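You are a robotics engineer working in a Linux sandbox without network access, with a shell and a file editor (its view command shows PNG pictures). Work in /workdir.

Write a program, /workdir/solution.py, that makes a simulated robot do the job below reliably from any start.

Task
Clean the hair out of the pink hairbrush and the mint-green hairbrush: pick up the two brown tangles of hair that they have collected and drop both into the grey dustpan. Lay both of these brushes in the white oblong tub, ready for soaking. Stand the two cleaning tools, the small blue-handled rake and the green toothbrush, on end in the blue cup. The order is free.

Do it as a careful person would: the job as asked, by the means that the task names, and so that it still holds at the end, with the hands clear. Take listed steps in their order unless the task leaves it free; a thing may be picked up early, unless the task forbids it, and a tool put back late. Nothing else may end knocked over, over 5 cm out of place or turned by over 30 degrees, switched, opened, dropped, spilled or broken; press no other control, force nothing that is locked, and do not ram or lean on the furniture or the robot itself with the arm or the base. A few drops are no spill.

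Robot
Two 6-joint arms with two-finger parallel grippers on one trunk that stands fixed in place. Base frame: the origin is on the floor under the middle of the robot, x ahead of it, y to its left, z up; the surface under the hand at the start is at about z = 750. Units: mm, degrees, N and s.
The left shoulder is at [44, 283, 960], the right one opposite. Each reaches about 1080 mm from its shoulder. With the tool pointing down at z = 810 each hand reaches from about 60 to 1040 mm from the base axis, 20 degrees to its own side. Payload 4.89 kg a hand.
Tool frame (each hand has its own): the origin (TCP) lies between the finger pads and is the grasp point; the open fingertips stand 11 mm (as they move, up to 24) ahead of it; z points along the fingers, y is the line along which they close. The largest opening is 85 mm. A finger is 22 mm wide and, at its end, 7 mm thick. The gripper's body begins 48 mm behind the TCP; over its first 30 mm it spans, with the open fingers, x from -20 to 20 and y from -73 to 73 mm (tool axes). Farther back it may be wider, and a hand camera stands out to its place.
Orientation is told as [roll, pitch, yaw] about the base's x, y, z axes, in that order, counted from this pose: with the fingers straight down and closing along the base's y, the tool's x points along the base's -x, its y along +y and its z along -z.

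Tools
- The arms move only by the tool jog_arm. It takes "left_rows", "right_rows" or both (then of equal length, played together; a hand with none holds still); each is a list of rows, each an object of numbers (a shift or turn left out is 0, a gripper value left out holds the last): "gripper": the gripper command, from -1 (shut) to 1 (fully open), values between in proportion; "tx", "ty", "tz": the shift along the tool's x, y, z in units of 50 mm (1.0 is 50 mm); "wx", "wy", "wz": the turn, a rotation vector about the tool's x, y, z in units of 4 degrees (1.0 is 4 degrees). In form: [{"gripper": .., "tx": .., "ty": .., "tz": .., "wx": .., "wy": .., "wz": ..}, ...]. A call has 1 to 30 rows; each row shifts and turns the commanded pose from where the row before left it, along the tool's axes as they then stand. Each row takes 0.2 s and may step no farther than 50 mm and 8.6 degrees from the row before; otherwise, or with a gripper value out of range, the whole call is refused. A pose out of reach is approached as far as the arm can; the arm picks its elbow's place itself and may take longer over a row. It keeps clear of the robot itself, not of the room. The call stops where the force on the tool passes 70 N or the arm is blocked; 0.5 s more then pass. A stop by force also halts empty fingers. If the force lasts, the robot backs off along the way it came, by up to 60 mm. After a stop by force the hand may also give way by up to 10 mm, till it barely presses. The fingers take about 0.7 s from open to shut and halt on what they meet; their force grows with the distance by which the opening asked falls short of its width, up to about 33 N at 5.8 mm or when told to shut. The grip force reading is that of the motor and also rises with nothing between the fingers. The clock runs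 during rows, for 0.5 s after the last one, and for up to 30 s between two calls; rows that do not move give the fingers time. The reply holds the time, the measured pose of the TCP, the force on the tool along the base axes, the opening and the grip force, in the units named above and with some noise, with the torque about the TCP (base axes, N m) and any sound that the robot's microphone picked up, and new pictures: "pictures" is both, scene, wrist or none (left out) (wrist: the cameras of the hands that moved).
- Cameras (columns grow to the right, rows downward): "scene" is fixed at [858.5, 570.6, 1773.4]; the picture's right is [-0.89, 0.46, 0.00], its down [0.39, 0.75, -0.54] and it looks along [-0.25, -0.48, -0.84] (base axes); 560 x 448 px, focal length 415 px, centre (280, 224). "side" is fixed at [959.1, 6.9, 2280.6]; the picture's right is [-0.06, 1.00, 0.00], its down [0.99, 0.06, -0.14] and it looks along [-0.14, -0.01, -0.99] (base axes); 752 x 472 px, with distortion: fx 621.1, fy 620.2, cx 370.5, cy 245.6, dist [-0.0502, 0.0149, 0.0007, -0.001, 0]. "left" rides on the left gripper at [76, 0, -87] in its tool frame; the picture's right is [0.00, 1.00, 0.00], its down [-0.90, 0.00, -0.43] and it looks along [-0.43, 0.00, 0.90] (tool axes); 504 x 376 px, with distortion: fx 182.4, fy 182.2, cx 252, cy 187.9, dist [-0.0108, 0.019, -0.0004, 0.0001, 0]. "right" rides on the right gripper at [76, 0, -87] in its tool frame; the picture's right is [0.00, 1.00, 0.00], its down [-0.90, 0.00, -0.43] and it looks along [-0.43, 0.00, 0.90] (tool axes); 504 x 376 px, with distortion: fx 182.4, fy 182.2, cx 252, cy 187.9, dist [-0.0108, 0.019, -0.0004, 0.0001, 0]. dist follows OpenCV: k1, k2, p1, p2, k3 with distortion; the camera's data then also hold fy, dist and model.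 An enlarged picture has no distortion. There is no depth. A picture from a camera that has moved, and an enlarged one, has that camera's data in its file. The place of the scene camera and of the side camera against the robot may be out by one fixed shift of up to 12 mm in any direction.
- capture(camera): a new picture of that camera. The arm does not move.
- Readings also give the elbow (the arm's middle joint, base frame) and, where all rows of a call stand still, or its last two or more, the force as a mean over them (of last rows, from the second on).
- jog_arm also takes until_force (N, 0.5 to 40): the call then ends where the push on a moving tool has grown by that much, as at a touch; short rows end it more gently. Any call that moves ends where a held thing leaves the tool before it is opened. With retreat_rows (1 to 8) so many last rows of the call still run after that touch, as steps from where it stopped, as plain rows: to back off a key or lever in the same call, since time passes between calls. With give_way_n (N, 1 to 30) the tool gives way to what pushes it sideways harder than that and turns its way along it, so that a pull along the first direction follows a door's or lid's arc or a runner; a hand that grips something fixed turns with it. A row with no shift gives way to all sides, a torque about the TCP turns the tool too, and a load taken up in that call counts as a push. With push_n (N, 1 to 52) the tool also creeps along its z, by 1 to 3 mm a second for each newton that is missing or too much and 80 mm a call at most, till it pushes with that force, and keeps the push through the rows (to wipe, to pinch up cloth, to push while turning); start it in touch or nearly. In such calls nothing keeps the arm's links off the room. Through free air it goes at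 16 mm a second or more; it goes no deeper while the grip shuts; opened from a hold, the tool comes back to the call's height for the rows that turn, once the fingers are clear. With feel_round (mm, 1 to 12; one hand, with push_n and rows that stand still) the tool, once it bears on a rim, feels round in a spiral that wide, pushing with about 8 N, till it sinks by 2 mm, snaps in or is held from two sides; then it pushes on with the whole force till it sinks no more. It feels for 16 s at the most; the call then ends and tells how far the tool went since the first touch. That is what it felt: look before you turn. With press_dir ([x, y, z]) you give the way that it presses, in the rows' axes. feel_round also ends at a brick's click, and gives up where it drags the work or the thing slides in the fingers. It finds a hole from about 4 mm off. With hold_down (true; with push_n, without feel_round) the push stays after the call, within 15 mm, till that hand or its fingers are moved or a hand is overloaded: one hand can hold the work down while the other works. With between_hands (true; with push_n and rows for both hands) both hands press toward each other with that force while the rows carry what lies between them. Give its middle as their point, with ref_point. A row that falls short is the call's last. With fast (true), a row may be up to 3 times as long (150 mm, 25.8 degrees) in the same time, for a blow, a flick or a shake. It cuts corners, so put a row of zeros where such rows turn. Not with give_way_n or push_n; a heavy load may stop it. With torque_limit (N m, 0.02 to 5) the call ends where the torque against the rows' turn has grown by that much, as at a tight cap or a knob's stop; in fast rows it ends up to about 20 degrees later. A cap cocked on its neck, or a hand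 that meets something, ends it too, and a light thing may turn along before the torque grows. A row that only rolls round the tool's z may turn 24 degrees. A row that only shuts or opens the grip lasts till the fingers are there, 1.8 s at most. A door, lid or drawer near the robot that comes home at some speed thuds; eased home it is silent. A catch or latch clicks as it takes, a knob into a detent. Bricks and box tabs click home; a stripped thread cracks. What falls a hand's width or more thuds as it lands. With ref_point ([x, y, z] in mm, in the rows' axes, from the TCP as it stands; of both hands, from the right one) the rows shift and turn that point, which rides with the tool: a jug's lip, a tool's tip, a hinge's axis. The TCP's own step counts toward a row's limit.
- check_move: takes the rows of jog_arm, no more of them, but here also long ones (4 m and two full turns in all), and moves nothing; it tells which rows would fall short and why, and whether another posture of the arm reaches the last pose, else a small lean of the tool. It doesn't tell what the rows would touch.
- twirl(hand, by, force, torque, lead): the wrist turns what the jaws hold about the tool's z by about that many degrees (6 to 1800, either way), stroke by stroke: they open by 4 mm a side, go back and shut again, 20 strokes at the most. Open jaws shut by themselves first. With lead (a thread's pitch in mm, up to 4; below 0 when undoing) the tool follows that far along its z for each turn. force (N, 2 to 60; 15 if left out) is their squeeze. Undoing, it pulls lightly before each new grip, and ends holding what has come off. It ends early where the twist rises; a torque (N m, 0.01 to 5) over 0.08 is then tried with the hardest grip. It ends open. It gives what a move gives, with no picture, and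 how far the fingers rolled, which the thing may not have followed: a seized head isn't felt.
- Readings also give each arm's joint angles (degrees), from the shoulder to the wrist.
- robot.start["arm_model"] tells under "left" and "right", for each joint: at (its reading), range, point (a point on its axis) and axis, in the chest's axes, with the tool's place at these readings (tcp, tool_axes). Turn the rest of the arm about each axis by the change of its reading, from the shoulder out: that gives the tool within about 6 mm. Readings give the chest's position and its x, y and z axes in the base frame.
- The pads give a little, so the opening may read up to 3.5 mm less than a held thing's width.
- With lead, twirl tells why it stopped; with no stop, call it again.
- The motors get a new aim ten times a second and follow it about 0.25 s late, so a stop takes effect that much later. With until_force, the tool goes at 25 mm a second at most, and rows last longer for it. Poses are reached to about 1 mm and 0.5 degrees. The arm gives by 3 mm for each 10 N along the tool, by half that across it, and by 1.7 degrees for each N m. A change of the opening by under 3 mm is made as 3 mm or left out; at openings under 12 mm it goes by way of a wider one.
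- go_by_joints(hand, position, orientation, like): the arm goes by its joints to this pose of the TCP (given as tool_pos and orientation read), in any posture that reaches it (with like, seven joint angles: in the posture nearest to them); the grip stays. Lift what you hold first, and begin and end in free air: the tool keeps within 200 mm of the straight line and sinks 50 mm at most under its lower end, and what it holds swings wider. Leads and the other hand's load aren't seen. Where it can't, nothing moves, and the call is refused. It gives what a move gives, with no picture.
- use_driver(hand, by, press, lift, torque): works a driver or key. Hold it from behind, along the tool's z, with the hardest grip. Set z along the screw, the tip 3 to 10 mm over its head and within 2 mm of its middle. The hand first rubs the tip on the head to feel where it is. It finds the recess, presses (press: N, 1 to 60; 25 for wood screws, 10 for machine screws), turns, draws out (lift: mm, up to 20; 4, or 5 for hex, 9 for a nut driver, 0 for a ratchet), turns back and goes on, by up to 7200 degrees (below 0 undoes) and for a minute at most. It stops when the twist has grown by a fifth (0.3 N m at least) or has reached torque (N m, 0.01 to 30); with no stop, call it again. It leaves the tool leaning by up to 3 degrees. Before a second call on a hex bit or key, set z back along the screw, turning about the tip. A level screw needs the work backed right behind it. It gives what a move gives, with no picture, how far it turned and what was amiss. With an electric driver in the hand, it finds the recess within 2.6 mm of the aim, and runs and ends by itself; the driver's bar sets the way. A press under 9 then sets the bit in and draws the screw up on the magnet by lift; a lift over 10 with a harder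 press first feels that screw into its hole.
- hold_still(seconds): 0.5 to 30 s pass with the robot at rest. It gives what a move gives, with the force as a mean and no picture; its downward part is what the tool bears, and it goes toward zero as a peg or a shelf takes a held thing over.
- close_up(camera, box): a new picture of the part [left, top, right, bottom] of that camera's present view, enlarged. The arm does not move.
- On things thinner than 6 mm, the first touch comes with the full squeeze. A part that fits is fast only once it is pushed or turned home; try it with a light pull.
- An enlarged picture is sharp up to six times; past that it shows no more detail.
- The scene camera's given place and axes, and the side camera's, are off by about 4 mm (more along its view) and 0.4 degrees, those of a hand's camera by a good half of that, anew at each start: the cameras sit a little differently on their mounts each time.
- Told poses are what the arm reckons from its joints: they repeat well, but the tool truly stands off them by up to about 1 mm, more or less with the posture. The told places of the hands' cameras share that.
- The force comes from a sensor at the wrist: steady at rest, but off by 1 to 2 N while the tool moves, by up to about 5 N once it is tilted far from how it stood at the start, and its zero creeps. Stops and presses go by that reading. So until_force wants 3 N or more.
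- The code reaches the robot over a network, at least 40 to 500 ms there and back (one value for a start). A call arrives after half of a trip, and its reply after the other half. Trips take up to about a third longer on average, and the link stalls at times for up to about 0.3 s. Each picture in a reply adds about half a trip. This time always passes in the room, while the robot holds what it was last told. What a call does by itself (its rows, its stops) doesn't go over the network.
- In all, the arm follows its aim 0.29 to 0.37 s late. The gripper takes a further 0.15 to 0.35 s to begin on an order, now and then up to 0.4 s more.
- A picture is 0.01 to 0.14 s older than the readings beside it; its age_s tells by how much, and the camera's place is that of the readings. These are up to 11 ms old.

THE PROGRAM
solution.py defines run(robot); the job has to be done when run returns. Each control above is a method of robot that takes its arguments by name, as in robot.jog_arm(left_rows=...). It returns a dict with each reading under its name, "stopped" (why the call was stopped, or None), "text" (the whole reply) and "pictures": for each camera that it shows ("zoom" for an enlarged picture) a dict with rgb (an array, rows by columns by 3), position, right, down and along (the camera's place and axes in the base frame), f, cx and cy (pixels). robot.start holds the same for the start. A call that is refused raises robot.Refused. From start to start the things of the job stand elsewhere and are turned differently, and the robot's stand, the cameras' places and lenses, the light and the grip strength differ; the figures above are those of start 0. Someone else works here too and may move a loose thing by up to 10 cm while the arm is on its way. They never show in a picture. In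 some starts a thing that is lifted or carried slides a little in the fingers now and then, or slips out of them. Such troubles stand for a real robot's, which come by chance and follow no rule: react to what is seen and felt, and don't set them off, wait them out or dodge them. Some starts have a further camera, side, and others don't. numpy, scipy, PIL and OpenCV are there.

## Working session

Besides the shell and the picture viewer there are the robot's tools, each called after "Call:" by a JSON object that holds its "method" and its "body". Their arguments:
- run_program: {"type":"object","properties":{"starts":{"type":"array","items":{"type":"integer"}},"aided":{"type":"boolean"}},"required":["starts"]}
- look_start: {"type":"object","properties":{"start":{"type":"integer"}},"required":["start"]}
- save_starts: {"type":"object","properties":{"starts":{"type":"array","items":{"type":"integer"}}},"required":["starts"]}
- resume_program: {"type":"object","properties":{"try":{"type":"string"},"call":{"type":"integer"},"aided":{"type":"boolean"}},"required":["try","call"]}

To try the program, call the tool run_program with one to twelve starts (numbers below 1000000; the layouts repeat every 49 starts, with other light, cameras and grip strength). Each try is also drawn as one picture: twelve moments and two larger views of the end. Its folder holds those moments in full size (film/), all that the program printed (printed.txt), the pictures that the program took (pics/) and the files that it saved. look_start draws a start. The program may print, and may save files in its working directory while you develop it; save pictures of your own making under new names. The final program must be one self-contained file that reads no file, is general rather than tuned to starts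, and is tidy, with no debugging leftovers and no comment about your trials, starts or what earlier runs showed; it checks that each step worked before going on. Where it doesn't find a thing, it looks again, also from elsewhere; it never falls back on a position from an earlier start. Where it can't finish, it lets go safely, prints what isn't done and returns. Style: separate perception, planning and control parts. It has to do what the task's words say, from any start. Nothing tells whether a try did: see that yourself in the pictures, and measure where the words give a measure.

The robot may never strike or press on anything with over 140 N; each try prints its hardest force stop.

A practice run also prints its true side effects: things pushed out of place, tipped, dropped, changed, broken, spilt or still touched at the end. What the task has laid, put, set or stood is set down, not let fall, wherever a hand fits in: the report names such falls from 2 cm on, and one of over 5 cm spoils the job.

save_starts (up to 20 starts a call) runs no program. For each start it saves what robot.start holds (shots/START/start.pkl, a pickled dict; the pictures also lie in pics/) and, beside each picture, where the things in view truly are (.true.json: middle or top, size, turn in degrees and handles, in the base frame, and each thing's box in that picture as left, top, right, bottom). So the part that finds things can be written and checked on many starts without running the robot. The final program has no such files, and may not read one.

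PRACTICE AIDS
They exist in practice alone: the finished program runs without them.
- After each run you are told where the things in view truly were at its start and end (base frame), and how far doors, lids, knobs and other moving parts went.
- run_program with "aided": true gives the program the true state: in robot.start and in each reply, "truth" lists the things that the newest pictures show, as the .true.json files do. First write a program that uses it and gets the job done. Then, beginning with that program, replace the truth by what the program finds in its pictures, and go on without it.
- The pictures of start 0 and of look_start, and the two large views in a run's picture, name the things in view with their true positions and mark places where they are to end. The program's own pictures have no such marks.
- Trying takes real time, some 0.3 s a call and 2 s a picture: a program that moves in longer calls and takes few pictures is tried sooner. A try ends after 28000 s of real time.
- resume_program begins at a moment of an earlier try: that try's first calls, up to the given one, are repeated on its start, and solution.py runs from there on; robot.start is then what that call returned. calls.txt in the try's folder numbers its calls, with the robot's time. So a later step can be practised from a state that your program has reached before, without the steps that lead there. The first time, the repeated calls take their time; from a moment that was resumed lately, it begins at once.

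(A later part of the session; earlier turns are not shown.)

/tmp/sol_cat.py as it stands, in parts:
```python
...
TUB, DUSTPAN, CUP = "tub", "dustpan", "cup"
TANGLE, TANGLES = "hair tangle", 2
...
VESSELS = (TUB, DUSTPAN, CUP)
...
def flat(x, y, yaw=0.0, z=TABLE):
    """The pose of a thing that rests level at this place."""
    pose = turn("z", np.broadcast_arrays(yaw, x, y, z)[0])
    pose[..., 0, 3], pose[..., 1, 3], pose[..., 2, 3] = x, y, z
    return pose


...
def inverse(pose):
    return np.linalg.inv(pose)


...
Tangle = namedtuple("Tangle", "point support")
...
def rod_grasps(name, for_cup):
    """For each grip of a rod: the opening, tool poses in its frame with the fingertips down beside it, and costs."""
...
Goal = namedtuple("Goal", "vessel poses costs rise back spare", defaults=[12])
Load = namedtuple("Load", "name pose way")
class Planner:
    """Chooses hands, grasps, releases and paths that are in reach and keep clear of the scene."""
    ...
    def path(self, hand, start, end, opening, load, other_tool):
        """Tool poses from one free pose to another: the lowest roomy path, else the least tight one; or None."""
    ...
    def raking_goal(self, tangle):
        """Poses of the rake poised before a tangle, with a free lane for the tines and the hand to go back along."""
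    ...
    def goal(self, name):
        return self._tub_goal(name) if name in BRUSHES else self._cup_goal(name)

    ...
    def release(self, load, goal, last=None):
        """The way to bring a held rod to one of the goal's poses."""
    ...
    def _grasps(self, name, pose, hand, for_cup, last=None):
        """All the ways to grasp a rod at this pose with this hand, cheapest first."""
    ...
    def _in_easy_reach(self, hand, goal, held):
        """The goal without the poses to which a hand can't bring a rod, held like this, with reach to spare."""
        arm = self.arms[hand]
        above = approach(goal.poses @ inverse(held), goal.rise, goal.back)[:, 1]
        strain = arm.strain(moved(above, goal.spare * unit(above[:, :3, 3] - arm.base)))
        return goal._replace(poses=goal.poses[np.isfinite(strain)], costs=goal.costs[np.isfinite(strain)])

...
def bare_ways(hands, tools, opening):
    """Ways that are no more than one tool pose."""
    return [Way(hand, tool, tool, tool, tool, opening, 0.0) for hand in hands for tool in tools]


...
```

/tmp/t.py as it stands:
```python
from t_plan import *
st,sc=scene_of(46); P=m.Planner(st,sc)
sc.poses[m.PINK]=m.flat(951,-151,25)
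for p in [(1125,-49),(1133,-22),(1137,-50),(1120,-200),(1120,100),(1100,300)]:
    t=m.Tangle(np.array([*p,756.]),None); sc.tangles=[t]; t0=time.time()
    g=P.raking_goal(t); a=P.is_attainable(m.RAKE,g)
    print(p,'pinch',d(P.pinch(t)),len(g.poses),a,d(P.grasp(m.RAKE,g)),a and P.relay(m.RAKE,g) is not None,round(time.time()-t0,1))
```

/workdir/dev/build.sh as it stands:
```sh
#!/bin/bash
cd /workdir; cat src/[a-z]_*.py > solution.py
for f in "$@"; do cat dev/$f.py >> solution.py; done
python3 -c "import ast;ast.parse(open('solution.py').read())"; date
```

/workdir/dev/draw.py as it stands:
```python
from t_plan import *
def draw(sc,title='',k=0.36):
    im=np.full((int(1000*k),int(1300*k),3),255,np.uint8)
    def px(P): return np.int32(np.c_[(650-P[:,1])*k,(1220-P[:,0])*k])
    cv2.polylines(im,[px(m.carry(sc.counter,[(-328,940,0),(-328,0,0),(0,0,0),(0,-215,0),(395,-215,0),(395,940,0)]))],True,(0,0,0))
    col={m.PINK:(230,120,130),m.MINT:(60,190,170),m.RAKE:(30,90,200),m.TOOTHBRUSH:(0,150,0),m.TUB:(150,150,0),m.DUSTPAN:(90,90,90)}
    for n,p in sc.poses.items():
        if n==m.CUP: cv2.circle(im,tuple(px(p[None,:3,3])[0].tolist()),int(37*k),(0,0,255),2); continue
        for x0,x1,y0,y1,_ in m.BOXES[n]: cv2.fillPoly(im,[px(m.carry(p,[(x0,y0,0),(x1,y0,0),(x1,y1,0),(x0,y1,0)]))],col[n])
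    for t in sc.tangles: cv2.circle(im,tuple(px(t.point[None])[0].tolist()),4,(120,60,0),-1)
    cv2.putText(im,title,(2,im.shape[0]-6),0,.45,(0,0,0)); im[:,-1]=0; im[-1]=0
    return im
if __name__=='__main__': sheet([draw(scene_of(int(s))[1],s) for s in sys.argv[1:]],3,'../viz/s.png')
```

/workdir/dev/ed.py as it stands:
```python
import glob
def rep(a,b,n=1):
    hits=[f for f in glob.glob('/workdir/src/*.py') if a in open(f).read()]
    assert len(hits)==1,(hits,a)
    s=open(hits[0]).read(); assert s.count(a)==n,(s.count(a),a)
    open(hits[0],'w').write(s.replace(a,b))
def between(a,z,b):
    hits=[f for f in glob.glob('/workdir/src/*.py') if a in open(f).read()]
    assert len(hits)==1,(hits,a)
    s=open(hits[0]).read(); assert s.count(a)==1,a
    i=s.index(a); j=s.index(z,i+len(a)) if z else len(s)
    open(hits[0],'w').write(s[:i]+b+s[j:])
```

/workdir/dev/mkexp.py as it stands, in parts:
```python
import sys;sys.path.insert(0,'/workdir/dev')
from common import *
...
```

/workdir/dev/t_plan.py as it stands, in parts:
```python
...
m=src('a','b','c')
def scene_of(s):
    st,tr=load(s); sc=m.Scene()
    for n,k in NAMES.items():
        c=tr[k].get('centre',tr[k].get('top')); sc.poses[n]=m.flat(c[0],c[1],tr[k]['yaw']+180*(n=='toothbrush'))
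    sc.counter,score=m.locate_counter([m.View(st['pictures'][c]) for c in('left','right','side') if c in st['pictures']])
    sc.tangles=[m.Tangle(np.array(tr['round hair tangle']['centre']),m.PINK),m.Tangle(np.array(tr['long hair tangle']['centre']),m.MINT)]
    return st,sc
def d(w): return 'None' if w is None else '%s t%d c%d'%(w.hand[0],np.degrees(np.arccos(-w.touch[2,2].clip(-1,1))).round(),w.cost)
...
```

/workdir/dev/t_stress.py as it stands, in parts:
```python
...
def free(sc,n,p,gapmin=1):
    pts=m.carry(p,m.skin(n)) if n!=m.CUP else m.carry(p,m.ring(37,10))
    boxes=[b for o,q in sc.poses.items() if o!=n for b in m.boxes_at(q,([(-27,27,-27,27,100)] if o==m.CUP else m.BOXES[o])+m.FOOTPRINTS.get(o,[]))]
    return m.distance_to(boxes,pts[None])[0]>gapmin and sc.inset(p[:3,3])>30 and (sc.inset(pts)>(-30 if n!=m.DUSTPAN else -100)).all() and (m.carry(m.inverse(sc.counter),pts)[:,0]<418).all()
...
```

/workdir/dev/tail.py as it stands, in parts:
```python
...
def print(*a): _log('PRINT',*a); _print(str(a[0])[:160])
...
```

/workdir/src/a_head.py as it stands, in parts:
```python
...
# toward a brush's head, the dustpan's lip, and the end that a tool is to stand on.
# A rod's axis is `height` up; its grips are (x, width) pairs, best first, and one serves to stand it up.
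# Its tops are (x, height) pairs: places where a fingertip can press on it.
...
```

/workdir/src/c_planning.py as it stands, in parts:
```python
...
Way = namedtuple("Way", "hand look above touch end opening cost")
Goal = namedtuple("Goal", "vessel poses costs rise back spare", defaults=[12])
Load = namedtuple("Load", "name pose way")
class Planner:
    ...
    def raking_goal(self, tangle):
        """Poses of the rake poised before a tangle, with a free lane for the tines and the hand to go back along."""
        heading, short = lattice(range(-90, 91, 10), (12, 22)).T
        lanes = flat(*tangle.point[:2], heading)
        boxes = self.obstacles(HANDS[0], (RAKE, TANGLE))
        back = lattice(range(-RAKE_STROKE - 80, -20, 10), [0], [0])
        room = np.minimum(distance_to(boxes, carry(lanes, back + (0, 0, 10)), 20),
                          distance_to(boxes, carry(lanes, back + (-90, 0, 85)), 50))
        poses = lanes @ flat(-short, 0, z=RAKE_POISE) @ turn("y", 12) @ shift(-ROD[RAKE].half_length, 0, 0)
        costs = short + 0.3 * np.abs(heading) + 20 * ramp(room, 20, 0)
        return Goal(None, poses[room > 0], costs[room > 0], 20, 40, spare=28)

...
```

```bash
cd /workdir; cat > /tmp/t3.py <<'EOF'
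from t_plan import *
st,sc=scene_of(46); P=m.Planner(st,sc)
sc.poses[m.PINK]=m.flat(951,-151,25)
t=m.Tangle(np.array([1126,-49,756.]),None); sc.tangles=[t]
g=P.raking_goal(t)
for rank,(op,gr,co) in enumerate(m.rod_grasps(m.RAKE,False)):
  for q in gr:
    if q[0,2]<0.6 or rank>1: continue
    for h in m.HANDS:
        o=[]
        for spare in (12,20,24,28):
            n=P._in_easy_reach(h,g._replace(spare=spare),m.inverse(q))
            o.append((len(n.poses),len(n.poses) and d(P.release(m.Load(m.RAKE,m.inverse(q),m.bare_ways([h],[q],op)[0]),n))))
        print(rank,np.degrees(np.arcsin(q[0,2])).round(), q[2,0].round(2),h,o)
EOF
cd dev; PYTHONPATH=.:$PYTHONPATH python3 /tmp/t3.py
```

```text
0 60.0 -0.87 left [(0, 0), (0, 0), (0, 0), (0, 0)]
0 60.0 -0.87 right [(2, 'None'), (1, 'None'), (1, 'None'), (0, 0)]
0 60.0 0.87 left [(0, 0), (0, 0), (0, 0), (0, 0)]
0 60.0 0.87 right [(2, 'None'), (1, 'None'), (1, 'None'), (0, 0)]
0 50.0 -0.77 left [(0, 0), (0, 0), (0, 0), (0, 0)]
0 50.0 -0.77 right [(0, 0), (0, 0), (0, 0), (0, 0)]
0 50.0 0.77 left [(0, 0), (0, 0), (0, 0), (0, 0)]
0 50.0 0.77 right [(0, 0), (0, 0), (0, 0), (0, 0)]
0 40.0 -0.64 left [(0, 0), (0, 0), (0, 0), (0, 0)]
0 40.0 -0.64 right [(0, 0), (0, 0), (0, 0), (0, 0)]
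0 40.0 0.64 left [(0, 0), (0, 0), (0, 0), (0, 0)]
0 40.0 0.64 right [(0, 0), (0, 0), (0, 0), (0, 0)]
1 60.0 -0.87 left [(6, 'l t48 c22'), (6, 'l t48 c22'), (4, 'l t48 c30'), (4, 'l t48 c30')]
1 60.0 -0.87 right [(4, 'r t48 c23'), (4, 'r t48 c23'), (3, 'r t48 c31'), (3, 'r t48 c31')]
1 60.0 0.87 left [(2, 'l t48 c53'), (2, 'l t48 c53'), (1, 'l t48 c54'), (1, 'l t48 c54')]
1 60.0 0.87 right [(4, 'r t48 c29'), (4, 'r t48 c29'), (3, 'r t48 c37'), (3, 'r t48 c37')]
1 50.0 -0.77 left [(1, 'l t38 c49'), (0, 0), (0, 0), (0, 0)]
1 50.0 -0.77 right [(3, 'r t38 c23'), (2, 'r t38 c23'), (2, 'r t38 c23'), (1, 'r t38 c31')]
1 50.0 0.77 left [(0, 0), (0, 0), (0, 0), (0, 0)]
1 50.0 0.77 right [(3, 'r t38 c29'), (2, 'r t38 c29'), (2, 'r t38 c29'), (1, 'r t38 c37')]
1 40.0 -0.64 left [(0, 0), (0, 0), (0, 0), (0, 0)]
1 40.0 -0.64 right [(0, 0), (0, 0), (0, 0), (0, 0)]
1 40.0 0.64 left [(0, 0), (0, 0), (0, 0), (0, 0)]
1 40.0 0.64 right [(0, 0), (0, 0), (0, 0), (0, 0)]
```

```bash
cd /workdir; grep -n "for_cup\|standing_grip\|\.vessel\|rod_grasps(\|_grasps(" src/*.py dev/t_stress.py dev/t_plan.py dev/tail.py | cut -c1-190
```

```text
src/a_head.py:46:Rod = namedtuple("Rod", "half_length height grips standing_grip tops")
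src/c_planning.py:145:def rod_grasps(name, for_cup):
src/c_planning.py:148:    if for_cup:
src/c_planning.py:155:    for rank, (x, width) in enumerate([rod.standing_grip] if for_cup else rod.grips):
src/c_planning.py:394:        opening, grasps, costs = next(rod_grasps(name, False))
src/c_planning.py:433:        without = (name, TANGLE, CUP_BERTH) if goal.vessel == CUP else (name, TANGLE)
src/c_planning.py:434:        if goal.vessel == CUP:
src/c_planning.py:436:        if goal.vessel:
src/c_planning.py:437:            ways, costs = self._looking_past_load(ways, costs, goal.vessel)
src/c_planning.py:446:        for pitch in [0] if goal.vessel == CUP else (0, -6, 6, -12, 12):
src/c_planning.py:464:    def _grasps(self, name, pose, hand, for_cup, last=None):
src/c_planning.py:467:        for opening, grasps, costs in rod_grasps(name, for_cup):
src/c_planning.py:499:        return cheapest(self._transfer(name, pose, self._grasps(name, pose, hand, goal.vessel == CUP, last), goal)
src/c_planning.py:516:        opening, grasps, costs = next(rod_grasps(name, goal.vessel == CUP))
src/c_planning.py:536:        grasps = {hand: self._grasps(name, pose, hand, False) for hand in HANDS}
src/c_planning.py:540:        _, regrasps, regrasp_costs = next(rod_grasps(name, goal.vessel == CUP))
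src/d_control.py:554:        name, vessel = self.load.name, goal.vessel
dev/t_stress.py:36:        if g.vessel==m.CUP:
dev/t_stress.py:44:        if g.vessel: return
```

```bash
cd /workdir; sed -i 's/g\.vessel/g.target/' dev/t_stress.py; sed -i 's/goal\.vessel/goal.target/g; s/standing_grip/end_grip/' src/*.py; cat > /tmp/e.py <<'EOF'
import sys; sys.path.insert(0,'/workdir/dev')
from ed import *
rep("and one serves to stand it up.","and one leaves its working end free.")
rep("def rod_grasps(name, for_cup):","def rod_grasps(name, target):")
rep("    if for_cup:","    if target == CUP:")
rep("if for_cup else rod.grips","if target in (CUP, TANGLE) else rod.grips")
rep("next(rod_grasps(name, False))","next(rod_grasps(name, TUB))")
rep("        if goal.target:\n","        if goal.target in VESSELS:\n")
rep("hand, for_cup, last=None","hand, target, last=None")
rep("rod_grasps(name, for_cup):","rod_grasps(name, target):")
rep("hand, goal.target == CUP, last)","hand, goal.target, last)")
rep("rod_grasps(name, goal.target == CUP)","rod_grasps(name, goal.target)",2)
rep("self._grasps(name, pose, hand, False)","self._grasps(name, pose, hand, None)")
rep('''Goal = namedtuple("Goal", "vessel poses''','''Goal = namedtuple("Goal", "target poses''')
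rep("Goal(None, poses[room > 0]","Goal(TANGLE, poses[room > 0]")
EOF
python3 /tmp/e.py && dev/build.sh && python3 dev/lint.py; cd dev; PYTHONPATH=.:$PYTHONPATH python3 /tmp/t.py; python3 t_plan.py hr 0 5 46; cd ..; dev/build.sh tail
```

```text
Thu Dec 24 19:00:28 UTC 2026
unused []
unknown set()
unused in update {'goal'}
long [] lines 1987
(1125, -49) pinch None 16 True None True 0.4
(1133, -22) pinch None 12 True None False 3.9
(1137, -50) pinch None 8 True None False 3.6
(1120, -200) pinch None 12 True None True 0.3
(1120, 100) pinch None 20 True None True 0.3
(1100, 300) pinch l t40 c42 28 True None True 0.3
0 pink  908 -377 r t0 c0 hold l t35 c19 | mint  874  -37 r t10 c14 hold l t45 c50 | mint l t10 c22>t22 c16 | pink relay r t0 c0  L100:75>172 l t0 c23>t20 c16 L50:143>191  | rake relay l t0 c9  L100:81>170 r t28 c31>t48 c10 y180 z823 | toot r t28 c33>t48 c5 L100:111>173  y180 z860 6s
5 pink  851 -209 l t23 c48 hold r t20 c58 | mint  788    3 r t5 c7 hold l t40 c31 | mint l t0 c19>t20 c17 | pink r t0 c28>t15 c24 L50:96>146  | rake relay r t0 c5  L50:102>152 r t28 c25>t48 c11 y180 z823 | toot l t28 c27>t48 c12 L100:63>161  y170 z860 3s
46 pink 1134  -65 None DRAG r t20 c92 | mint  830  178 l t0 c11 hold r t40 c46 | mint l t0 c21>t20 c15 | pink relay r t30 c24  L0:92>116 l t0 c17>t20 c15 | rake relay l t0 c2  L150:67>142 l t28 c29>t48 c11 y140 z823 | toot l t28 c20>t48 c5 L50:107>182  y140 z860 5s
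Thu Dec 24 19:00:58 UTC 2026
```

```bash
cd /workdir; sed -i 's/spare=28)/spare=24)/' src/c_planning.py; cd dev; PYTHONPATH=.:$PYTHONPATH python3 /tmp/t.py; cd ..; mkdir -p bak/v039; cp src/* bak/v039; dev/build.sh tail
```

```text
(1125, -49) pinch None 16 True None True 0.4
(1133, -22) pinch None 12 True None False 4.3
(1137, -50) pinch None 8 True None True 0.4
(1120, -200) pinch None 12 True None True 0.3
(1120, 100) pinch None 20 True None True 0.3
(1100, 300) pinch l t40 c42 28 True l t20 c64 True 0.3
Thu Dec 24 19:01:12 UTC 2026
```

Call:
{"method": "run_program", "body": {"starts": [46,193,242,291,1,3,8,11,14,25,39,44], "aided": true}}

```text
start 46: the program ran to its end; ended at 547 s after 267 calls; force stops 0; side effects: none; picture: runs/039_start46/film.png
truly, at the start (base frame, mm): round hair tangle middle [1134.0, -65.0, 780.0]; dustpan middle [583.0, -1.0, 782.0], turned -85.0 degrees; long hair tangle middle [830.0, 178.0, 794.0]; pink hairbrush middle [1043.0, -111.0, 764.0], turned 25.0 degrees; soaking tub top [703.0, 473.0, 753.0], turned 11.0 degrees; mint hairbrush middle [846.0, 150.0, 764.0], turned 130.0 degrees; brush-cleaning rake middle [480.0, 386.0, 757.0], turned -161.0 degrees; plastic cup middle [778.0, -267.0, 800.0], turned 100.0 degrees; old toothbrush middle [519.0, 235.0, 758.0], turned 7.0 degrees; soaking tub middle [703.0, 473.0, 787.0], turned 11.0 degrees
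truly, at the end (base frame, mm): round hair tangle middle [529.0, -48.0, 763.0]; dustpan middle [583.0, -1.0, 782.0], turned -85.0 degrees; long hair tangle middle [618.0, -46.0, 759.0]; pink hairbrush middle [696.0, 508.0, 768.0], turned 10.0 degrees; soaking tub top [703.0, 473.0, 753.0], turned 11.0 degrees; mint hairbrush middle [711.0, 436.0, 768.0], turned 13.0 degrees; brush-cleaning rake middle [787.0, -274.0, 812.0], turned 146.0 degrees; plastic cup middle [778.0, -267.0, 800.0], turned 100.0 degrees; old toothbrush middle [776.0, -288.0, 841.0], turned -64.0 degrees
truly, parts that move: centre table drawer slides from 0 (shut) to 344 (open) mm: 0 at the start, 0 to 0 on the way, 0 at the end
hair tangle: it stayed behind
pink hairbrush: it is not in the fingers
The job is done.

start 193: the program ran to its end; ended at 532 s after 252 calls; force stops 0; side effects: none; picture: runs/039_start193/film.png
truly, at the start (base frame, mm): round hair tangle middle [1134.0, -65.0, 780.0]; dustpan middle [583.0, -1.0, 782.0], turned -85.0 degrees; long hair tangle middle [830.0, 177.0, 794.0]; pink hairbrush middle [1043.0, -111.0, 764.0], turned 25.0 degrees; soaking tub top [703.0, 473.0, 753.0], turned 11.0 degrees; mint hairbrush middle [846.0, 150.0, 764.0], turned 130.0 degrees; brush-cleaning rake middle [480.0, 386.0, 757.0], turned -161.0 degrees; plastic cup middle [778.0, -267.0, 800.0], turned 100.0 degrees; old toothbrush middle [519.0, 235.0, 758.0], turned 7.0 degrees
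truly, at the end (base frame, mm): round hair tangle middle [531.0, -51.0, 760.0]; dustpan middle [583.0, -3.0, 782.0], turned -85.0 degrees; long hair tangle middle [611.0, -52.0, 759.0]; pink hairbrush middle [711.0, 435.0, 768.0], turned 10.0 degrees; soaking tub top [703.0, 473.0, 753.0], turned 11.0 degrees; mint hairbrush middle [692.0, 508.0, 768.0], turned 13.0 degrees; brush-cleaning rake middle [788.0, -269.0, 812.0], turned 161.0 degrees; plastic cup middle [778.0, -267.0, 800.0], turned 100.0 degrees; old toothbrush middle [784.0, -275.0, 844.0], turned -19.0 degrees
truly, parts that move: top right table drawer slides from 0 (shut) to 344 (open) mm: 0 at the start, 0 to 0 on the way, 0 at the end; centre table drawer slides from 0 (shut) to 344 (open) mm: 0 at the start, 0 to 0 on the way, 0 at the end; middle right table drawer slides from 0 (shut) to 344 (open) mm: 0 at the start, 0 to 0 on the way, 0 at the end
The job is done.

start 242: the program ran to its end; ended at 593 s after 299 calls; force stops 0; side effects: none; picture: runs/039_start242/film.png
truly, at the start (base frame, mm): round hair tangle middle [1134.0, -65.0, 780.0]; dustpan middle [583.0, -1.0, 782.0], turned -85.0 degrees; long hair tangle middle [830.0, 178.0, 794.0]; pink hairbrush middle [1043.0, -111.0, 764.0], turned 25.0 degrees; soaking tub top [703.0, 473.0, 753.0], turned 11.0 degrees; mint hairbrush middle [846.0, 150.0, 764.0], turned 130.0 degrees; brush-cleaning rake middle [480.0, 386.0, 757.0], turned -161.0 degrees; plastic cup middle [778.0, -267.0, 800.0], turned 100.0 degrees; old toothbrush middle [519.0, 235.0, 758.0], turned 7.0 degrees; soaking tub middle [703.0, 473.0, 787.0], turned 11.0 degrees
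truly, at the end (base frame, mm): round hair tangle middle [530.0, -62.0, 759.0]; dustpan middle [583.0, -1.0, 782.0], turned -85.0 degrees; long hair tangle middle [635.0, -53.0, 759.0]; pink hairbrush middle [697.0, 508.0, 768.0], turned 10.0 degrees; soaking tub top [703.0, 473.0, 753.0], turned 11.0 degrees; mint hairbrush middle [709.0, 437.0, 768.0], turned 11.0 degrees; brush-cleaning rake middle [786.0, -273.0, 811.0], turned 146.0 degrees; plastic cup middle [778.0, -267.0, 800.0], turned 100.0 degrees; old toothbrush middle [783.0, -274.0, 844.0], turned -39.0 degrees
truly, parts that move: top right table drawer slides from 0 (shut) to 344 (open) mm: 0 at the start, 0 to 0 on the way, 0 at the end; centre table drawer slides from 0 (shut) to 344 (open) mm: 0 at the start, 0 to 0 on the way, 0 at the end
hair tangle: it didn't come along with the rake
The job is done.

start 291: the program ran to its end; ended at 483 s after 229 calls; force stops 0; side effects: none; picture: runs/039_start291/film.png
truly, at the start (base frame, mm): round hair tangle middle [1134.0, -65.0, 780.0]; dustpan middle [583.0, -1.0, 782.0], turned -85.0 degrees; long hair tangle middle [831.0, 177.0, 794.0]; pink hairbrush middle [1043.0, -111.0, 764.0], turned 25.0 degrees; soaking tub top [703.0, 473.0, 753.0], turned 11.0 degrees; mint hairbrush middle [846.0, 150.0, 764.0], turned 130.0 degrees; brush-cleaning rake middle [480.0, 386.0, 757.0], turned -161.0 degrees; plastic cup middle [778.0, -267.0, 800.0], turned 100.0 degrees; old toothbrush middle [519.0, 235.0, 758.0], turned 7.0 degrees; soaking tub middle [703.0, 473.0, 787.0], turned 11.0 degrees
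truly, at the end (base frame, mm): round hair tangle middle [548.0, -44.0, 761.0]; dustpan middle [583.0, -1.0, 782.0], turned -85.0 degrees; long hair tangle middle [625.0, -41.0, 759.0]; pink hairbrush middle [695.0, 515.0, 768.0], turned 13.0 degrees; soaking tub top [703.0, 473.0, 753.0], turned 11.0 degrees; mint hairbrush middle [712.0, 436.0, 768.0], turned 12.0 degrees; brush-cleaning rake middle [789.0, -273.0, 812.0], turned 151.0 degrees; plastic cup middle [778.0, -267.0, 800.0], turned 100.0 degrees; old toothbrush middle [785.0, -273.0, 846.0], turned -29.0 degrees
truly, parts that move: centre table drawer slides from 0 (shut) to 344 (open) mm: 0 at the start, 0 to 0 on the way, 0 at the end
The job is done.

start 1: the program ran to its end; ended at 356 s after 178 calls; force stops 0; side effects: none; picture: runs/039_start1/film.png
truly, at the start (base frame, mm): round hair tangle middle [1080.0, -340.0, 781.0]; dustpan middle [580.0, -62.0, 782.0], turned -90.0 degrees; long hair tangle middle [894.0, 8.0, 794.0]; pink hairbrush middle [1037.0, -258.0, 764.0], turned -63.0 degrees; soaking tub top [840.0, 380.0, 753.0], turned 54.0 degrees; mint hairbrush middle [864.0, -3.0, 764.0], turned 30.0 degrees; brush-cleaning rake middle [533.0, 399.0, 757.0], turned -149.0 degrees; plastic cup middle [885.0, -268.0, 800.0], turned 180.0 degrees; old toothbrush middle [476.0, 181.0, 758.0], turned -2.0 degrees
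truly, at the end (base frame, mm): round hair tangle middle [524.0, -109.0, 762.0]; dustpan middle [580.0, -62.0, 782.0], turned -90.0 degrees; long hair tangle middle [636.0, -103.0, 759.0]; pink hairbrush middle [814.0, 400.0, 768.0], turned 54.0 degrees; soaking tub top [840.0, 380.0, 753.0], turned 54.0 degrees; mint hairbrush middle [870.0, 359.0, 768.0], turned 56.0 degrees; brush-cleaning rake middle [893.0, -275.0, 812.0], turned 136.0 degrees; plastic cup middle [885.0, -268.0, 800.0], turned 180.0 degrees; old toothbrush middle [904.0, -261.0, 842.0], turned -12.0 degrees
truly, parts that move: top right table drawer slides from 0 (shut) to 344 (open) mm: 0 at the start, 0 to 0 on the way, 0 at the end; centre table drawer slides from 0 (shut) to 344 (open) mm: 0 at the start, 0 to 0 on the way, 0 at the end
The job is done.

start 3: the program ran to its end; ended at 576 s after 237 calls; force stops 0; side effects: none; picture: runs/039_start3/film.png
truly, at the start (base frame, mm): round hair tangle middle [1070.0, -189.0, 781.0]; dustpan middle [580.0, -62.0, 782.0], turned -90.0 degrees; long hair tangle middle [1054.0, 152.0, 794.0]; pink hairbrush middle [1077.0, -97.0, 764.0], turned -96.0 degrees; soaking tub top [725.0, 326.0, 753.0], turned 177.0 degrees; mint hairbrush middle [1025.0, 139.0, 764.0], turned 35.0 degrees; brush-cleaning rake middle [489.0, 354.0, 757.0], turned -161.0 degrees; plastic cup middle [742.0, -324.0, 800.0], turned 175.0 degrees; old toothbrush middle [475.0, 135.0, 758.0], turned 1.0 degrees; soaking tub middle [725.0, 326.0, 787.0], turned 177.0 degrees
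truly, at the end (base frame, mm): round hair tangle middle [523.0, -107.0, 759.0]; dustpan middle [580.0, -62.0, 782.0], turned -90.0 degrees; long hair tangle middle [632.0, -102.0, 759.0]; pink hairbrush middle [722.0, 291.0, 768.0], turned -3.0 degrees; soaking tub top [725.0, 326.0, 753.0], turned 177.0 degrees; mint hairbrush middle [725.0, 361.0, 768.0], turned -2.0 degrees; brush-cleaning rake middle [747.0, -333.0, 811.0], turned 124.0 degrees; plastic cup middle [742.0, -324.0, 800.0], turned 175.0 degrees; old toothbrush middle [748.0, -329.0, 844.0], turned -51.0 degrees
truly, parts that move: centre table drawer slides from 0 (shut) to 344 (open) mm: 0 at the start, 0 to 0 on the way, 0 at the end; top right table drawer slides from 0 (shut) to 344 (open) mm: 0 at the start, 0 to 0 on the way, 0 at the end; middle right table drawer slides from 0 (shut) to 344 (open) mm: 0 at the start, 0 to 0 on the way, 0 at the end; top left table drawer slides from 0 (shut) to 344 (open) mm: 0 at the start, 0 to 0 on the way, 0 at the end
hair tangle: it is not in the fingers
The job is done.

start 8: the program ran to its end; ended at 1352 s after 650 calls; force stops 0; side effects: none; picture: runs/039_start8/film.png
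truly, at the start (base frame, mm): round hair tangle middle [1106.0, -97.0, 781.0]; dustpan middle [603.0, -127.0, 782.0], turned -120.0 degrees; long hair tangle middle [1062.0, 121.0, 794.0]; pink hairbrush middle [1016.0, -118.0, 764.0], turned 12.0 degrees; soaking tub top [781.0, 282.0, 753.0], turned 82.0 degrees; mint hairbrush middle [1060.0, 89.0, 764.0], turned 96.0 degrees; brush-cleaning rake middle [572.0, 171.0, 757.0], turned 147.0 degrees; plastic cup middle [975.0, -314.0, 800.0], turned -174.0 degrees; old toothbrush middle [543.0, 300.0, 758.0], turned -37.0 degrees; soaking tub middle [781.0, 282.0, 787.0], turned 82.0 degrees
truly, at the end (base frame, mm): round hair tangle middle [583.0, -170.0, 760.0]; dustpan middle [603.0, -127.0, 782.0], turned -120.0 degrees; long hair tangle middle [626.0, -181.0, 759.0]; pink hairbrush middle [813.0, 276.0, 768.0], turned 80.0 degrees; soaking tub top [781.0, 282.0, 753.0], turned 82.0 degrees; mint hairbrush middle [749.0, 287.0, 768.0], turned 83.0 degrees; brush-cleaning rake middle [988.0, -315.0, 812.0], turned 179.0 degrees; plastic cup middle [975.0, -314.0, 800.0], turned -174.0 degrees; old toothbrush middle [984.0, -314.0, 846.0], turned -3.0 degrees
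truly, parts that move: top right table drawer slides from 0 (shut) to 344 (open) mm: 0 at the start, 0 to 0 on the way, 0 at the end; centre table drawer slides from 0 (shut) to 344 (open) mm: 0 at the start, 0 to 0 on the way, 0 at the end; middle right table drawer slides from 0 (shut) to 344 (open) mm: 0 at the start, 0 to 0 on the way, 0 at the end
hair tangle: it is not seen in the dustpan
hair tangle: it is not seen in the dustpan
hair tangle: not both are seen in the dustpan
hair tangle: not both are seen in the dustpan
hair tangle: not both are seen in the dustpan
hair tangle: not both are seen in the dustpan
hair tangle: not both are seen in the dustpan
hair tangle: not both are seen in the dustpan
hair tangle: not both are seen in the dustpan
hair tangle: not both are seen in the dustpan
Not done: hair tangle

start 11: the program ran to its end; ended at 333 s after 153 calls; force stops 0; side effects: none; picture: runs/039_start11/film.png
truly, at the start (base frame, mm): round hair tangle middle [959.0, -140.0, 781.0]; dustpan middle [419.0, -228.0, 782.0], turned 71.0 degrees; long hair tangle middle [823.0, -42.0, 794.0]; pink hairbrush middle [868.0, -157.0, 764.0], turned 10.0 degrees; soaking tub top [693.0, 170.0, 753.0], turned -66.0 degrees; mint hairbrush middle [792.0, -37.0, 764.0], turned 1.0 degrees; brush-cleaning rake middle [453.0, 350.0, 757.0], turned -140.0 degrees; plastic cup middle [787.0, -332.0, 800.0], turned -149.0 degrees; old toothbrush middle [330.0, 145.0, 758.0], turned 0.0 degrees; soaking tub middle [693.0, 170.0, 787.0], turned -66.0 degrees
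truly, at the end (base frame, mm): round hair tangle middle [472.0, -206.0, 762.0]; dustpan middle [419.0, -228.0, 782.0], turned 71.0 degrees; long hair tangle middle [382.0, -181.0, 759.0]; pink hairbrush middle [658.0, 155.0, 768.0], turned 116.0 degrees; soaking tub top [693.0, 170.0, 753.0], turned -66.0 degrees; mint hairbrush middle [729.0, 185.0, 768.0], turned -64.0 degrees; brush-cleaning rake middle [797.0, -340.0, 812.0], turned 140.0 degrees; plastic cup middle [787.0, -332.0, 800.0], turned -149.0 degrees; old toothbrush middle [795.0, -336.0, 845.0], turned -41.0 degrees
truly, parts that move: top right table drawer slides from 0 (shut) to 344 (open) mm: 0 at the start, 0 to 0 on the way, 0 at the end; middle right table drawer slides from 0 (shut) to 344 (open) mm: 0 at the start, 0 to 0 on the way, 0 at the end; centre table drawer slides from 0 (shut) to 344 (open) mm: 0 at the start, 0 to 0 on the way, 0 at the end; top left table drawer slides from 0 (shut) to 344 (open) mm: 0 at the start, 0 to 0 on the way, 0 at the end
The job is done.

start 14: the program ran to its end; ended at 431 s after 210 calls; force stops 0; side effects: none; picture: runs/039_start14/film.png
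truly, at the start (base frame, mm): round hair tangle middle [992.0, -120.0, 781.0]; dustpan middle [619.0, -114.0, 782.0], turned 87.0 degrees; long hair tangle middle [925.0, 102.0, 794.0]; pink hairbrush middle [1080.0, -93.0, 764.0], turned -164.0 degrees; soaking tub top [899.0, 504.0, 753.0], turned -76.0 degrees; mint hairbrush middle [925.0, 133.0, 764.0], turned -78.0 degrees; brush-cleaning rake middle [549.0, 367.0, 757.0], turned -72.0 degrees; plastic cup middle [957.0, -235.0, 800.0], turned 71.0 degrees; old toothbrush middle [685.0, 205.0, 758.0], turned -165.0 degrees
truly, at the end (base frame, mm): round hair tangle middle [591.0, -63.0, 759.0]; dustpan middle [619.0, -114.0, 782.0], turned 87.0 degrees; long hair tangle middle [654.0, -68.0, 759.0]; pink hairbrush middle [887.0, 502.0, 768.0], turned -77.0 degrees; soaking tub top [899.0, 504.0, 753.0], turned -75.0 degrees; mint hairbrush middle [938.0, 515.0, 768.0], turned -76.0 degrees; brush-cleaning rake middle [967.0, -234.0, 811.0], turned -180.0 degrees; plastic cup middle [957.0, -235.0, 800.0], turned 71.0 degrees; old toothbrush middle [965.0, -235.0, 844.0], turned 1.0 degrees
truly, parts that move: centre table drawer slides from 0 (shut) to 344 (open) mm: 0 at the start, 0 to 0 on the way, 0 at the end; top right table drawer slides from 0 (shut) to 344 (open) mm: 0 at the start, 0 to 0 on the way, 0 at the end; hair dryer switch slides from 0 (shut) to 24 (open) mm: -0 at the start, -0 to -0 on the way, -0 at the end
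The job is done.

start 25: the program ran to its end; ended at 437 s after 174 calls; force stops 0; side effects: none; picture: runs/039_start25/film.png
truly, at the start (base frame, mm): round hair tangle middle [948.0, -227.0, 781.0]; dustpan middle [580.0, -12.0, 782.0], turned -90.0 degrees; long hair tangle middle [977.0, 88.0, 794.0]; pink hairbrush middle [987.0, -311.0, 764.0], turned 114.0 degrees; soaking tub top [771.0, 337.0, 753.0], turned -48.0 degrees; mint hairbrush middle [952.0, 105.0, 764.0], turned -23.0 degrees; brush-cleaning rake middle [558.0, 356.0, 757.0], turned 98.0 degrees; plastic cup middle [722.0, -235.0, 800.0], turned 93.0 degrees; old toothbrush middle [434.0, 203.0, 758.0], turned 82.0 degrees; soaking tub middle [771.0, 337.0, 787.0], turned -48.0 degrees
truly, at the end (base frame, mm): round hair tangle middle [545.0, -53.0, 759.0]; dustpan middle [580.0, -12.0, 782.0], turned -90.0 degrees; long hair tangle middle [627.0, -53.0, 759.0]; pink hairbrush middle [796.0, 360.0, 768.0], turned -48.0 degrees; soaking tub top [771.0, 337.0, 753.0], turned -48.0 degrees; mint hairbrush middle [746.0, 314.0, 768.0], turned -49.0 degrees; brush-cleaning rake middle [731.0, -244.0, 812.0], turned 138.0 degrees; plastic cup middle [722.0, -235.0, 800.0], turned 93.0 degrees; old toothbrush middle [728.0, -242.0, 846.0], turned -36.0 degrees
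truly, parts that move: centre table drawer slides from 0 (shut) to 344 (open) mm: 0 at the start, 0 to 0 on the way, 0 at the end; top right table drawer slides from 0 (shut) to 344 (open) mm: 0 at the start, 0 to 0 on the way, 0 at the end
The job is done.

start 39: the program ran to its end; ended at 419 s after 205 calls; force stops 0; side effects: none; picture: runs/039_start39/film.png
truly, at the start (base frame, mm): round hair tangle middle [901.0, -215.0, 781.0]; dustpan middle [599.0, -147.0, 782.0], turned -117.0 degrees; long hair tangle middle [1008.0, -56.0, 794.0]; pink hairbrush middle [993.0, -203.0, 764.0], turned -174.0 degrees; soaking tub top [728.0, 246.0, 753.0], turned -89.0 degrees; mint hairbrush middle [1034.0, -38.0, 764.0], turned -134.0 degrees; brush-cleaning rake middle [485.0, 212.0, 757.0], turned -33.0 degrees; plastic cup middle [1070.0, -320.0, 800.0], turned -142.0 degrees; old toothbrush middle [503.0, 316.0, 758.0], turned 6.0 degrees; soaking tub middle [728.0, 246.0, 787.0], turned -89.0 degrees
truly, at the end (base frame, mm): round hair tangle middle [619.0, -202.0, 759.0]; dustpan middle [599.0, -147.0, 782.0], turned -117.0 degrees; long hair tangle middle [532.0, -158.0, 759.0]; pink hairbrush middle [695.0, 244.0, 768.0], turned 91.0 degrees; soaking tub top [728.0, 246.0, 753.0], turned -89.0 degrees; mint hairbrush middle [771.0, 247.0, 768.0], turned -88.0 degrees; brush-cleaning rake middle [1080.0, -320.0, 811.0], turned 175.0 degrees; plastic cup middle [1070.0, -320.0, 800.0], turned -142.0 degrees; old toothbrush middle [1078.0, -322.0, 844.0], turned -7.0 degrees
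truly, parts that move: top right table drawer slides from 0 (shut) to 344 (open) mm: 0 at the start, 0 to 0 on the way, 0 at the end; centre table drawer slides from 0 (shut) to 344 (open) mm: 0 at the start, 0 to 0 on the way, 0 at the end
The job is done.

start 44: the program ran to its end; ended at 695 s after 307 calls; force stops 0; side effects: none; picture: runs/039_start44/film.png
truly, at the start (base frame, mm): round hair tangle middle [1097.0, -57.0, 781.0]; dustpan middle [573.0, -46.0, 782.0], turned -12.0 degrees; long hair tangle middle [973.0, 57.0, 794.0]; pink hairbrush middle [1030.0, -121.0, 764.0], turned 42.0 degrees; soaking tub top [803.0, 354.0, 753.0], turned -161.0 degrees; mint hairbrush middle [952.0, 79.0, 764.0], turned -35.0 degrees; brush-cleaning rake middle [510.0, 216.0, 757.0], turned 96.0 degrees; plastic cup middle [826.0, -129.0, 800.0], turned 112.0 degrees; old toothbrush middle [473.0, 402.0, 758.0], turned 154.0 degrees
truly, at the end (base frame, mm): round hair tangle middle [613.0, -18.0, 759.0]; dustpan middle [573.0, -46.0, 782.0], turned -12.0 degrees; long hair tangle middle [612.0, -96.0, 759.0]; pink hairbrush middle [794.0, 382.0, 768.0], turned 20.0 degrees; soaking tub top [803.0, 354.0, 753.0], turned -161.0 degrees; mint hairbrush middle [816.0, 317.0, 768.0], turned 17.0 degrees; brush-cleaning rake middle [837.0, -136.0, 812.0], turned 147.0 degrees; plastic cup middle [826.0, -129.0, 800.0], turned 112.0 degrees; old toothbrush middle [833.0, -136.0, 846.0], turned -31.0 degrees
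truly, parts that move: top right table drawer slides from 0 (shut) to 344 (open) mm: 0 at the start, 0 to 0 on the way, 0 at the end
hair tangle: it stayed behind
hair tangle: there is no way to pinch it
hair tangle: there is no way to pinch it
pink hairbrush: no way to put it down
The job is done.
```

```bash
cd /workdir; grep -n "PRINT\|TRUTH round\|TRUTH long\|  tangles\|capture .* drop_in_dustpan shot" runs/039_start8/log.txt | cut -c1-170 | head -40; sed -n 1,110p src/b_perception.py
```

```text
17:  11.3   65       tangles [([1059, 120, 794], 'mint hairbrush'), ([1100, -96, 780], 'pink hairbrush')] true [[1106, -97, 781], [1062, 121, 794]]
30:  50.3  121       TRUTH round hair tangle ([1009.0, -119.0, 781.0], None, None)
42:  66.3  156       TRUTH round hair tangle ([1046.0, -103.0, 755.0], None, None)
54:  85.2  197 #35 capture right drop_in_dustpan shot 12
56:  85.2  197       tangles [] true [[1046, -103, 755], [1062, 121, 794]]
57:  85.2  197 PRINT hair tangle: it is not seen in the dustpan
73:  98.4  234       tangles [([1045, -100, 756], None), ([1059, 120, 794], 'mint hairbrush')] true [[1046, -103, 755], [1062, 121, 794]]
84: 125.8  292       tangles [([1059, 122, 794], 'mint hairbrush')] true [[1046, -103, 755], [1062, 121, 794]]
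95: 145.4  336       tangles [([1044, -102, 756], None)] true [[1046, -103, 755], [1062, 121, 794]]
108: 174.8  398       TRUTH long hair tangle ([949.0, 68.0, 794.0], None, None)
127: 212.9  512       TRUTH long hair tangle ([944.0, 83.0, 888.0], None, None)
132: 226.3  603       TRUTH long hair tangle ([624.0, -187.0, 919.0], None, None)
136: 230.1  631       TRUTH long hair tangle ([628.0, -194.0, 849.0], None, None)
140: 240.9  685 #99 capture left drop_in_dustpan shot 39
141: 240.9  685       TRUTH long hair tangle ([626.0, -181.0, 759.0], None, None)
142: 240.9  685       tangles [([628, -183, 760], 'dustpan')] true [[1046, -103, 755], [626, -181, 759]]
152: 263.0  741       TRUTH round hair tangle ([1028.0, -120.0, 849.0], None, None)
155: 267.5  765       TRUTH round hair tangle ([586.0, -169.0, 920.0], None, None)
159: 271.1  787       TRUTH round hair tangle ([587.0, -169.0, 851.0], None, None)
163: 282.3  832 #116 capture right drop_in_dustpan shot 45
164: 282.3  832       TRUTH round hair tangle ([583.0, -170.0, 760.0], None, None)
165: 282.3  832       tangles [([607, -175, 760], 'dustpan')] true [[583, -170, 760], [626, -181, 759]]
166: 282.3  832 PRINT hair tangle: it is not seen in the dustpan
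182: 296.2  873       tangles [([628, -181, 760], 'dustpan')] true [[583, -170, 760], [626, -181, 759]]
193: 323.6  926       tangles [([608, -176, 760], 'dustpan')] true [[583, -170, 760], [626, -181, 759]]
204: 340.2  961       tangles [] true [[583, -170, 760], [626, -181, 759]]
215: 358.9  998       tangles [] true [[583, -170, 760], [626, -181, 759]]
226: 377.9 1033       tangles [] true [[583, -170, 760], [626, -181, 759]]
236: 390.6 1062       tangles [] true [[583, -170, 760], [626, -181, 759]]
237: 390.6 1062 PRINT hair tangle: not both are seen in the dustpan
253: 406.0 1109       tangles [([630, -182, 760], 'dustpan')] true [[583, -170, 760], [626, -181, 759]]
264: 432.2 1157       tangles [([607, -176, 760], 'dustpan')] true [[583, -170, 760], [626, -181, 759]]
275: 448.6 1189       tangles [] true [[583, -170, 760], [626, -181, 759]]
286: 467.8 1225       tangles [] true [[583, -170, 760], [626, -181, 759]]
297: 486.4 1261       tangles [] true [[583, -170, 760], [626, -181, 759]]
307: 497.3 1284       tangles [] true [[583, -170, 760], [626, -181, 759]]
330: 537.8 1362 PRINT hair tangle: not both are seen in the dustpan
346: 554.9 1402       tangles [([628, -182, 760], 'dustpan')] true [[583, -170, 760], [626, -181, 759]]
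357: 581.5 1449       tangles [([607, -176, 760], 'dustpan')] true [[583, -170, 760], [626, -181, 759]]
368: 599.8 1484       tangles [] true [[583, -170, 760], [626, -181, 759]]

# =============================================================================
# Perception
# =============================================================================

class View:
    """One picture, as per-pixel evidence of colours and edges, with its camera's geometry."""

    def __init__(self, picture, tool=None, opening=None):
        self.position = np.array(picture["position"], float)
        self.axes = np.array([picture["right"], picture["down"], picture["along"]], float)
        self.focal = np.array([picture["f"], picture.get("fy", picture["f"])], float)
        self.centre = np.array([picture["cx"], picture["cy"]], float) - 0.5
        self.distortion = np.array(picture.get("dist", np.zeros(5)), float)
        rgb = np.asarray(picture["rgb"], np.float32)
        self.rays = self._rays(*rgb.shape[:2])
        seen = self._clear_of_fingers(rgb.shape[:2], tool, opening)
        evidence = {**self._colours(rgb, seen > 0), **self._edges(rgb), "seen": seen}
        self.maps = {name: (value * seen).astype(np.float32) for name, value in evidence.items()}

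    def _rays(self, rows, columns):
        pixels = np.dstack(np.meshgrid(np.arange(columns), np.arange(rows)))
        bent = (pixels - self.centre) / self.focal
        radii = np.linspace(1e-6, 2.0, 400)
        scales = self._swell(radii ** 2)
        straight = bent / np.interp(np.linalg.norm(bent, axis=2), radii * scales, scales)[..., None]
        return (straight @ self.axes[:2] + self.axes[2]).astype(np.float32)

    def _swell(self, square):
        k1, k2, _, _, k3 = self.distortion
        return 1 + square * (k1 + square * (k2 + square * k3))

    def _clear_of_fingers(self, shape, tool, opening):
        seen = np.ones(shape, np.float32)
        if tool is not None:
            spheres = gripper_spheres(opening)
            shell = unit(lattice(*[(-1, 0, 1)] * 3))
            for centre, radius in zip(carry(tool, spheres[:, :3]), spheres[:, 3]):
                cv2.fillConvexPoly(seen, self._silhouette(centre + shell * (radius + 2.5)), 0)
        return seen

    @staticmethod
    def _colours(rgb, seen):
        """Soft colour classes from red and blue against green, with the colour cast taken out."""
        smooth = cv2.GaussianBlur(rgb, (0, 0), 1.0)
        lit = smooth[seen & (smooth[..., 1] >= np.percentile(smooth[..., 1][seen], 35))] + 1
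        level = np.log(smooth / np.median(lit / lit[:, 1:2], axis=0) + 4)
        red, blue = level[..., 0] - level[..., 1], level[..., 2] - level[..., 1]
        brightness = smooth[..., 1] / np.median(lit[:, 1])
        pale = ramp(brightness, 0.25, 0.45)
        return {
            "pink": ramp(red, 0.05, 0.12) * ramp(blue, 0.08, 0.03) * ramp(blue, -0.20, -0.12) * pale,
            "mint": ramp(red, -0.025, -0.06) * ramp(red, -0.22, -0.15) * ramp(np.abs(blue), 0.11, 0.06) * pale,
            "green": ramp(np.maximum(red, blue), -0.08, -0.28),
            "steel": ramp(red, -0.10, -0.32) * ramp(blue, 0.02, 0.08) * ramp(red + blue, 0.0, -0.06),
            "navy": ramp(blue, 0.12, 0.35) * ramp(red, 0.08, 0.02) * ramp(red + blue, -0.06, 0.02),
            "brown": (ramp(red - blue, 0.14, 0.30) * ramp(blue + 0.55 * red, 0.0, -0.05)
                      * ramp(blue + 2.5 * red, -0.05, 0.03)),
            "white": ramp(np.maximum(np.abs(red), np.abs(blue)), 0.18, 0.12) * ramp(brightness, 0.2, 0.3),
            "light": ramp(level[..., 1] - cv2.blur(level[..., 1], (81, 81)), -0.3, 0.1),
        }

    def _edges(self, rgb):
        """Edge strength times the cosine and sine of twice the edge normal's heading."""
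        grey = np.log(cv2.GaussianBlur(rgb.mean(axis=2), (0, 0), 0.7) + 25)
        down, right = np.gradient(grey)
        strength = right ** 2 + down ** 2
        strength /= strength + 0.022 ** 2
        plane = np.cross(self.rays, right[..., None] * self.axes[1] - down[..., None] * self.axes[0])
        heading = 2 * np.arctan2(plane[..., 1], plane[..., 0])
        maps = {"cos": strength * np.cos(heading), "sin": strength * np.sin(heading), "rough": strength}
        return {name: cv2.GaussianBlur(value, (0, 0), 1.0) for name, value in maps.items()}

    def without(self, name, pose):
        """This view less the part that the cup or a rod at this pose hides."""
        if name == CUP:
            parts = [np.vstack([ring(28, 0), ring(39, CUP_HEIGHT)])]
        else:
            parts = [lattice((x0 - 3, x1 + 3), (y0 - 2, y1 + 2), (0, top)) for x0, x1, y0, y1, top in BOXES[name]]
        clear = np.ones(self.rays.shape[:2], np.float32)
        for corners in parts:
            cv2.fillConvexPoly(clear, self._silhouette(carry(pose, corners)), 0)
        view = copy.copy(self)
        view.maps = {evidence: value * clear for evidence, value in self.maps.items()}
        return view

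    def _silhouette(self, points):
        return cv2.convexHull(self.project(points).clip(-5000, 5000).astype(np.int32))

    def project(self, points):
        local = (points - self.position) @ self.axes.T
        straight = (local[..., :2] / np.maximum(local[..., 2:], 1.0)).clip(-3, 3)
        bent = straight * self._swell(np.sum(straight ** 2, axis=-1, keepdims=True))
        return (bent * self.focal + self.centre).astype(np.float32)

    def sample(self, name, pixels):
        return cv2.remap(self.maps[name], pixels, None, cv2.INTER_LINEAR)

    def miss(self, rays, point):
        """By how much rays from the camera pass a point."""
        return np.linalg.norm(np.cross(unit(rays), point - self.position), axis=-1)

    def on_level(self, rays, z):
        """Where rays from the camera meet the level plane at this height."""
        return self.position + rays * (z - self.position[2]) / np.minimum(rays[..., 2:], -1e-3)


Cue = namedtuple("Cue", "evidence points weight tangents", defaults=[None])
Fit = namedtuple("Fit", "pose score")
```

```bash
cd /workdir; grep -n "PRINT\|TRUTH round\|TRUTH pink\|SLID" runs/039_start44/log.txt | cut -c1-170 | head -40
```

```text
97: 153.8  482       TRUTH round hair tangle ([1001.0, -143.0, 781.0], None, None)
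98: 153.8  482       TRUTH pink hairbrush ([934.0, -207.0, 764.0], 42.0, 0)
109: 167.7  517       TRUTH round hair tangle ([1015.0, -106.0, 755.0], None, None)
110: 167.7  517       TRUTH pink hairbrush ([925.0, -198.0, 764.0], 48.0, 0)
113: 171.7  523 PRINT hair tangle: it stayed behind
142: 212.2  619 PRINT hair tangle: there is no way to pinch it
193: 298.3  800 PRINT hair tangle: there is no way to pinch it
231: 354.9  910       TRUTH pink hairbrush ([785.0, 373.0, 932.0], 18.0, 20)
235: 357.9  917       TRUTH pink hairbrush ([807.0, 345.0, 863.0], 19.0, 19)
236: 357.9  917       SLID pink hairbrush [-6.5  0.5 -1.1] pitch 1.0 tilt true 19 fit 20
240: 362.4  927       TRUTH pink hairbrush ([785.0, 376.0, 928.0], 19.0, 19)
242: 362.4  928 PRINT pink hairbrush: no way to put it down
250: 379.3  959       TRUTH pink hairbrush ([926.0, -198.0, 764.0], 48.0, 0)
297: 457.3 1117       TRUTH pink hairbrush ([788.0, 373.0, 931.0], 18.0, 20)
301: 460.3 1123       TRUTH pink hairbrush ([808.0, 345.0, 866.0], 19.0, 20)
307: 473.3 1143       TRUTH pink hairbrush ([794.0, 382.0, 768.0], 20.0, 0)
317: 488.1 1179       TRUTH round hair tangle ([999.0, -118.0, 849.0], None, None)
320: 491.5 1197       TRUTH round hair tangle ([618.0, -17.0, 920.0], None, None)
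324: 494.8 1219       TRUTH round hair tangle ([621.0, -15.0, 850.0], None, None)
329: 505.4 1257       TRUTH round hair tangle ([613.0, -18.0, 759.0], None, None)
350: 537.2 1303       SLID rake [-1.3  1.  -4.2] pitch 5.6 tilt true 69 fit 69
446: 694.5 1565 PRINT The job is done.
```

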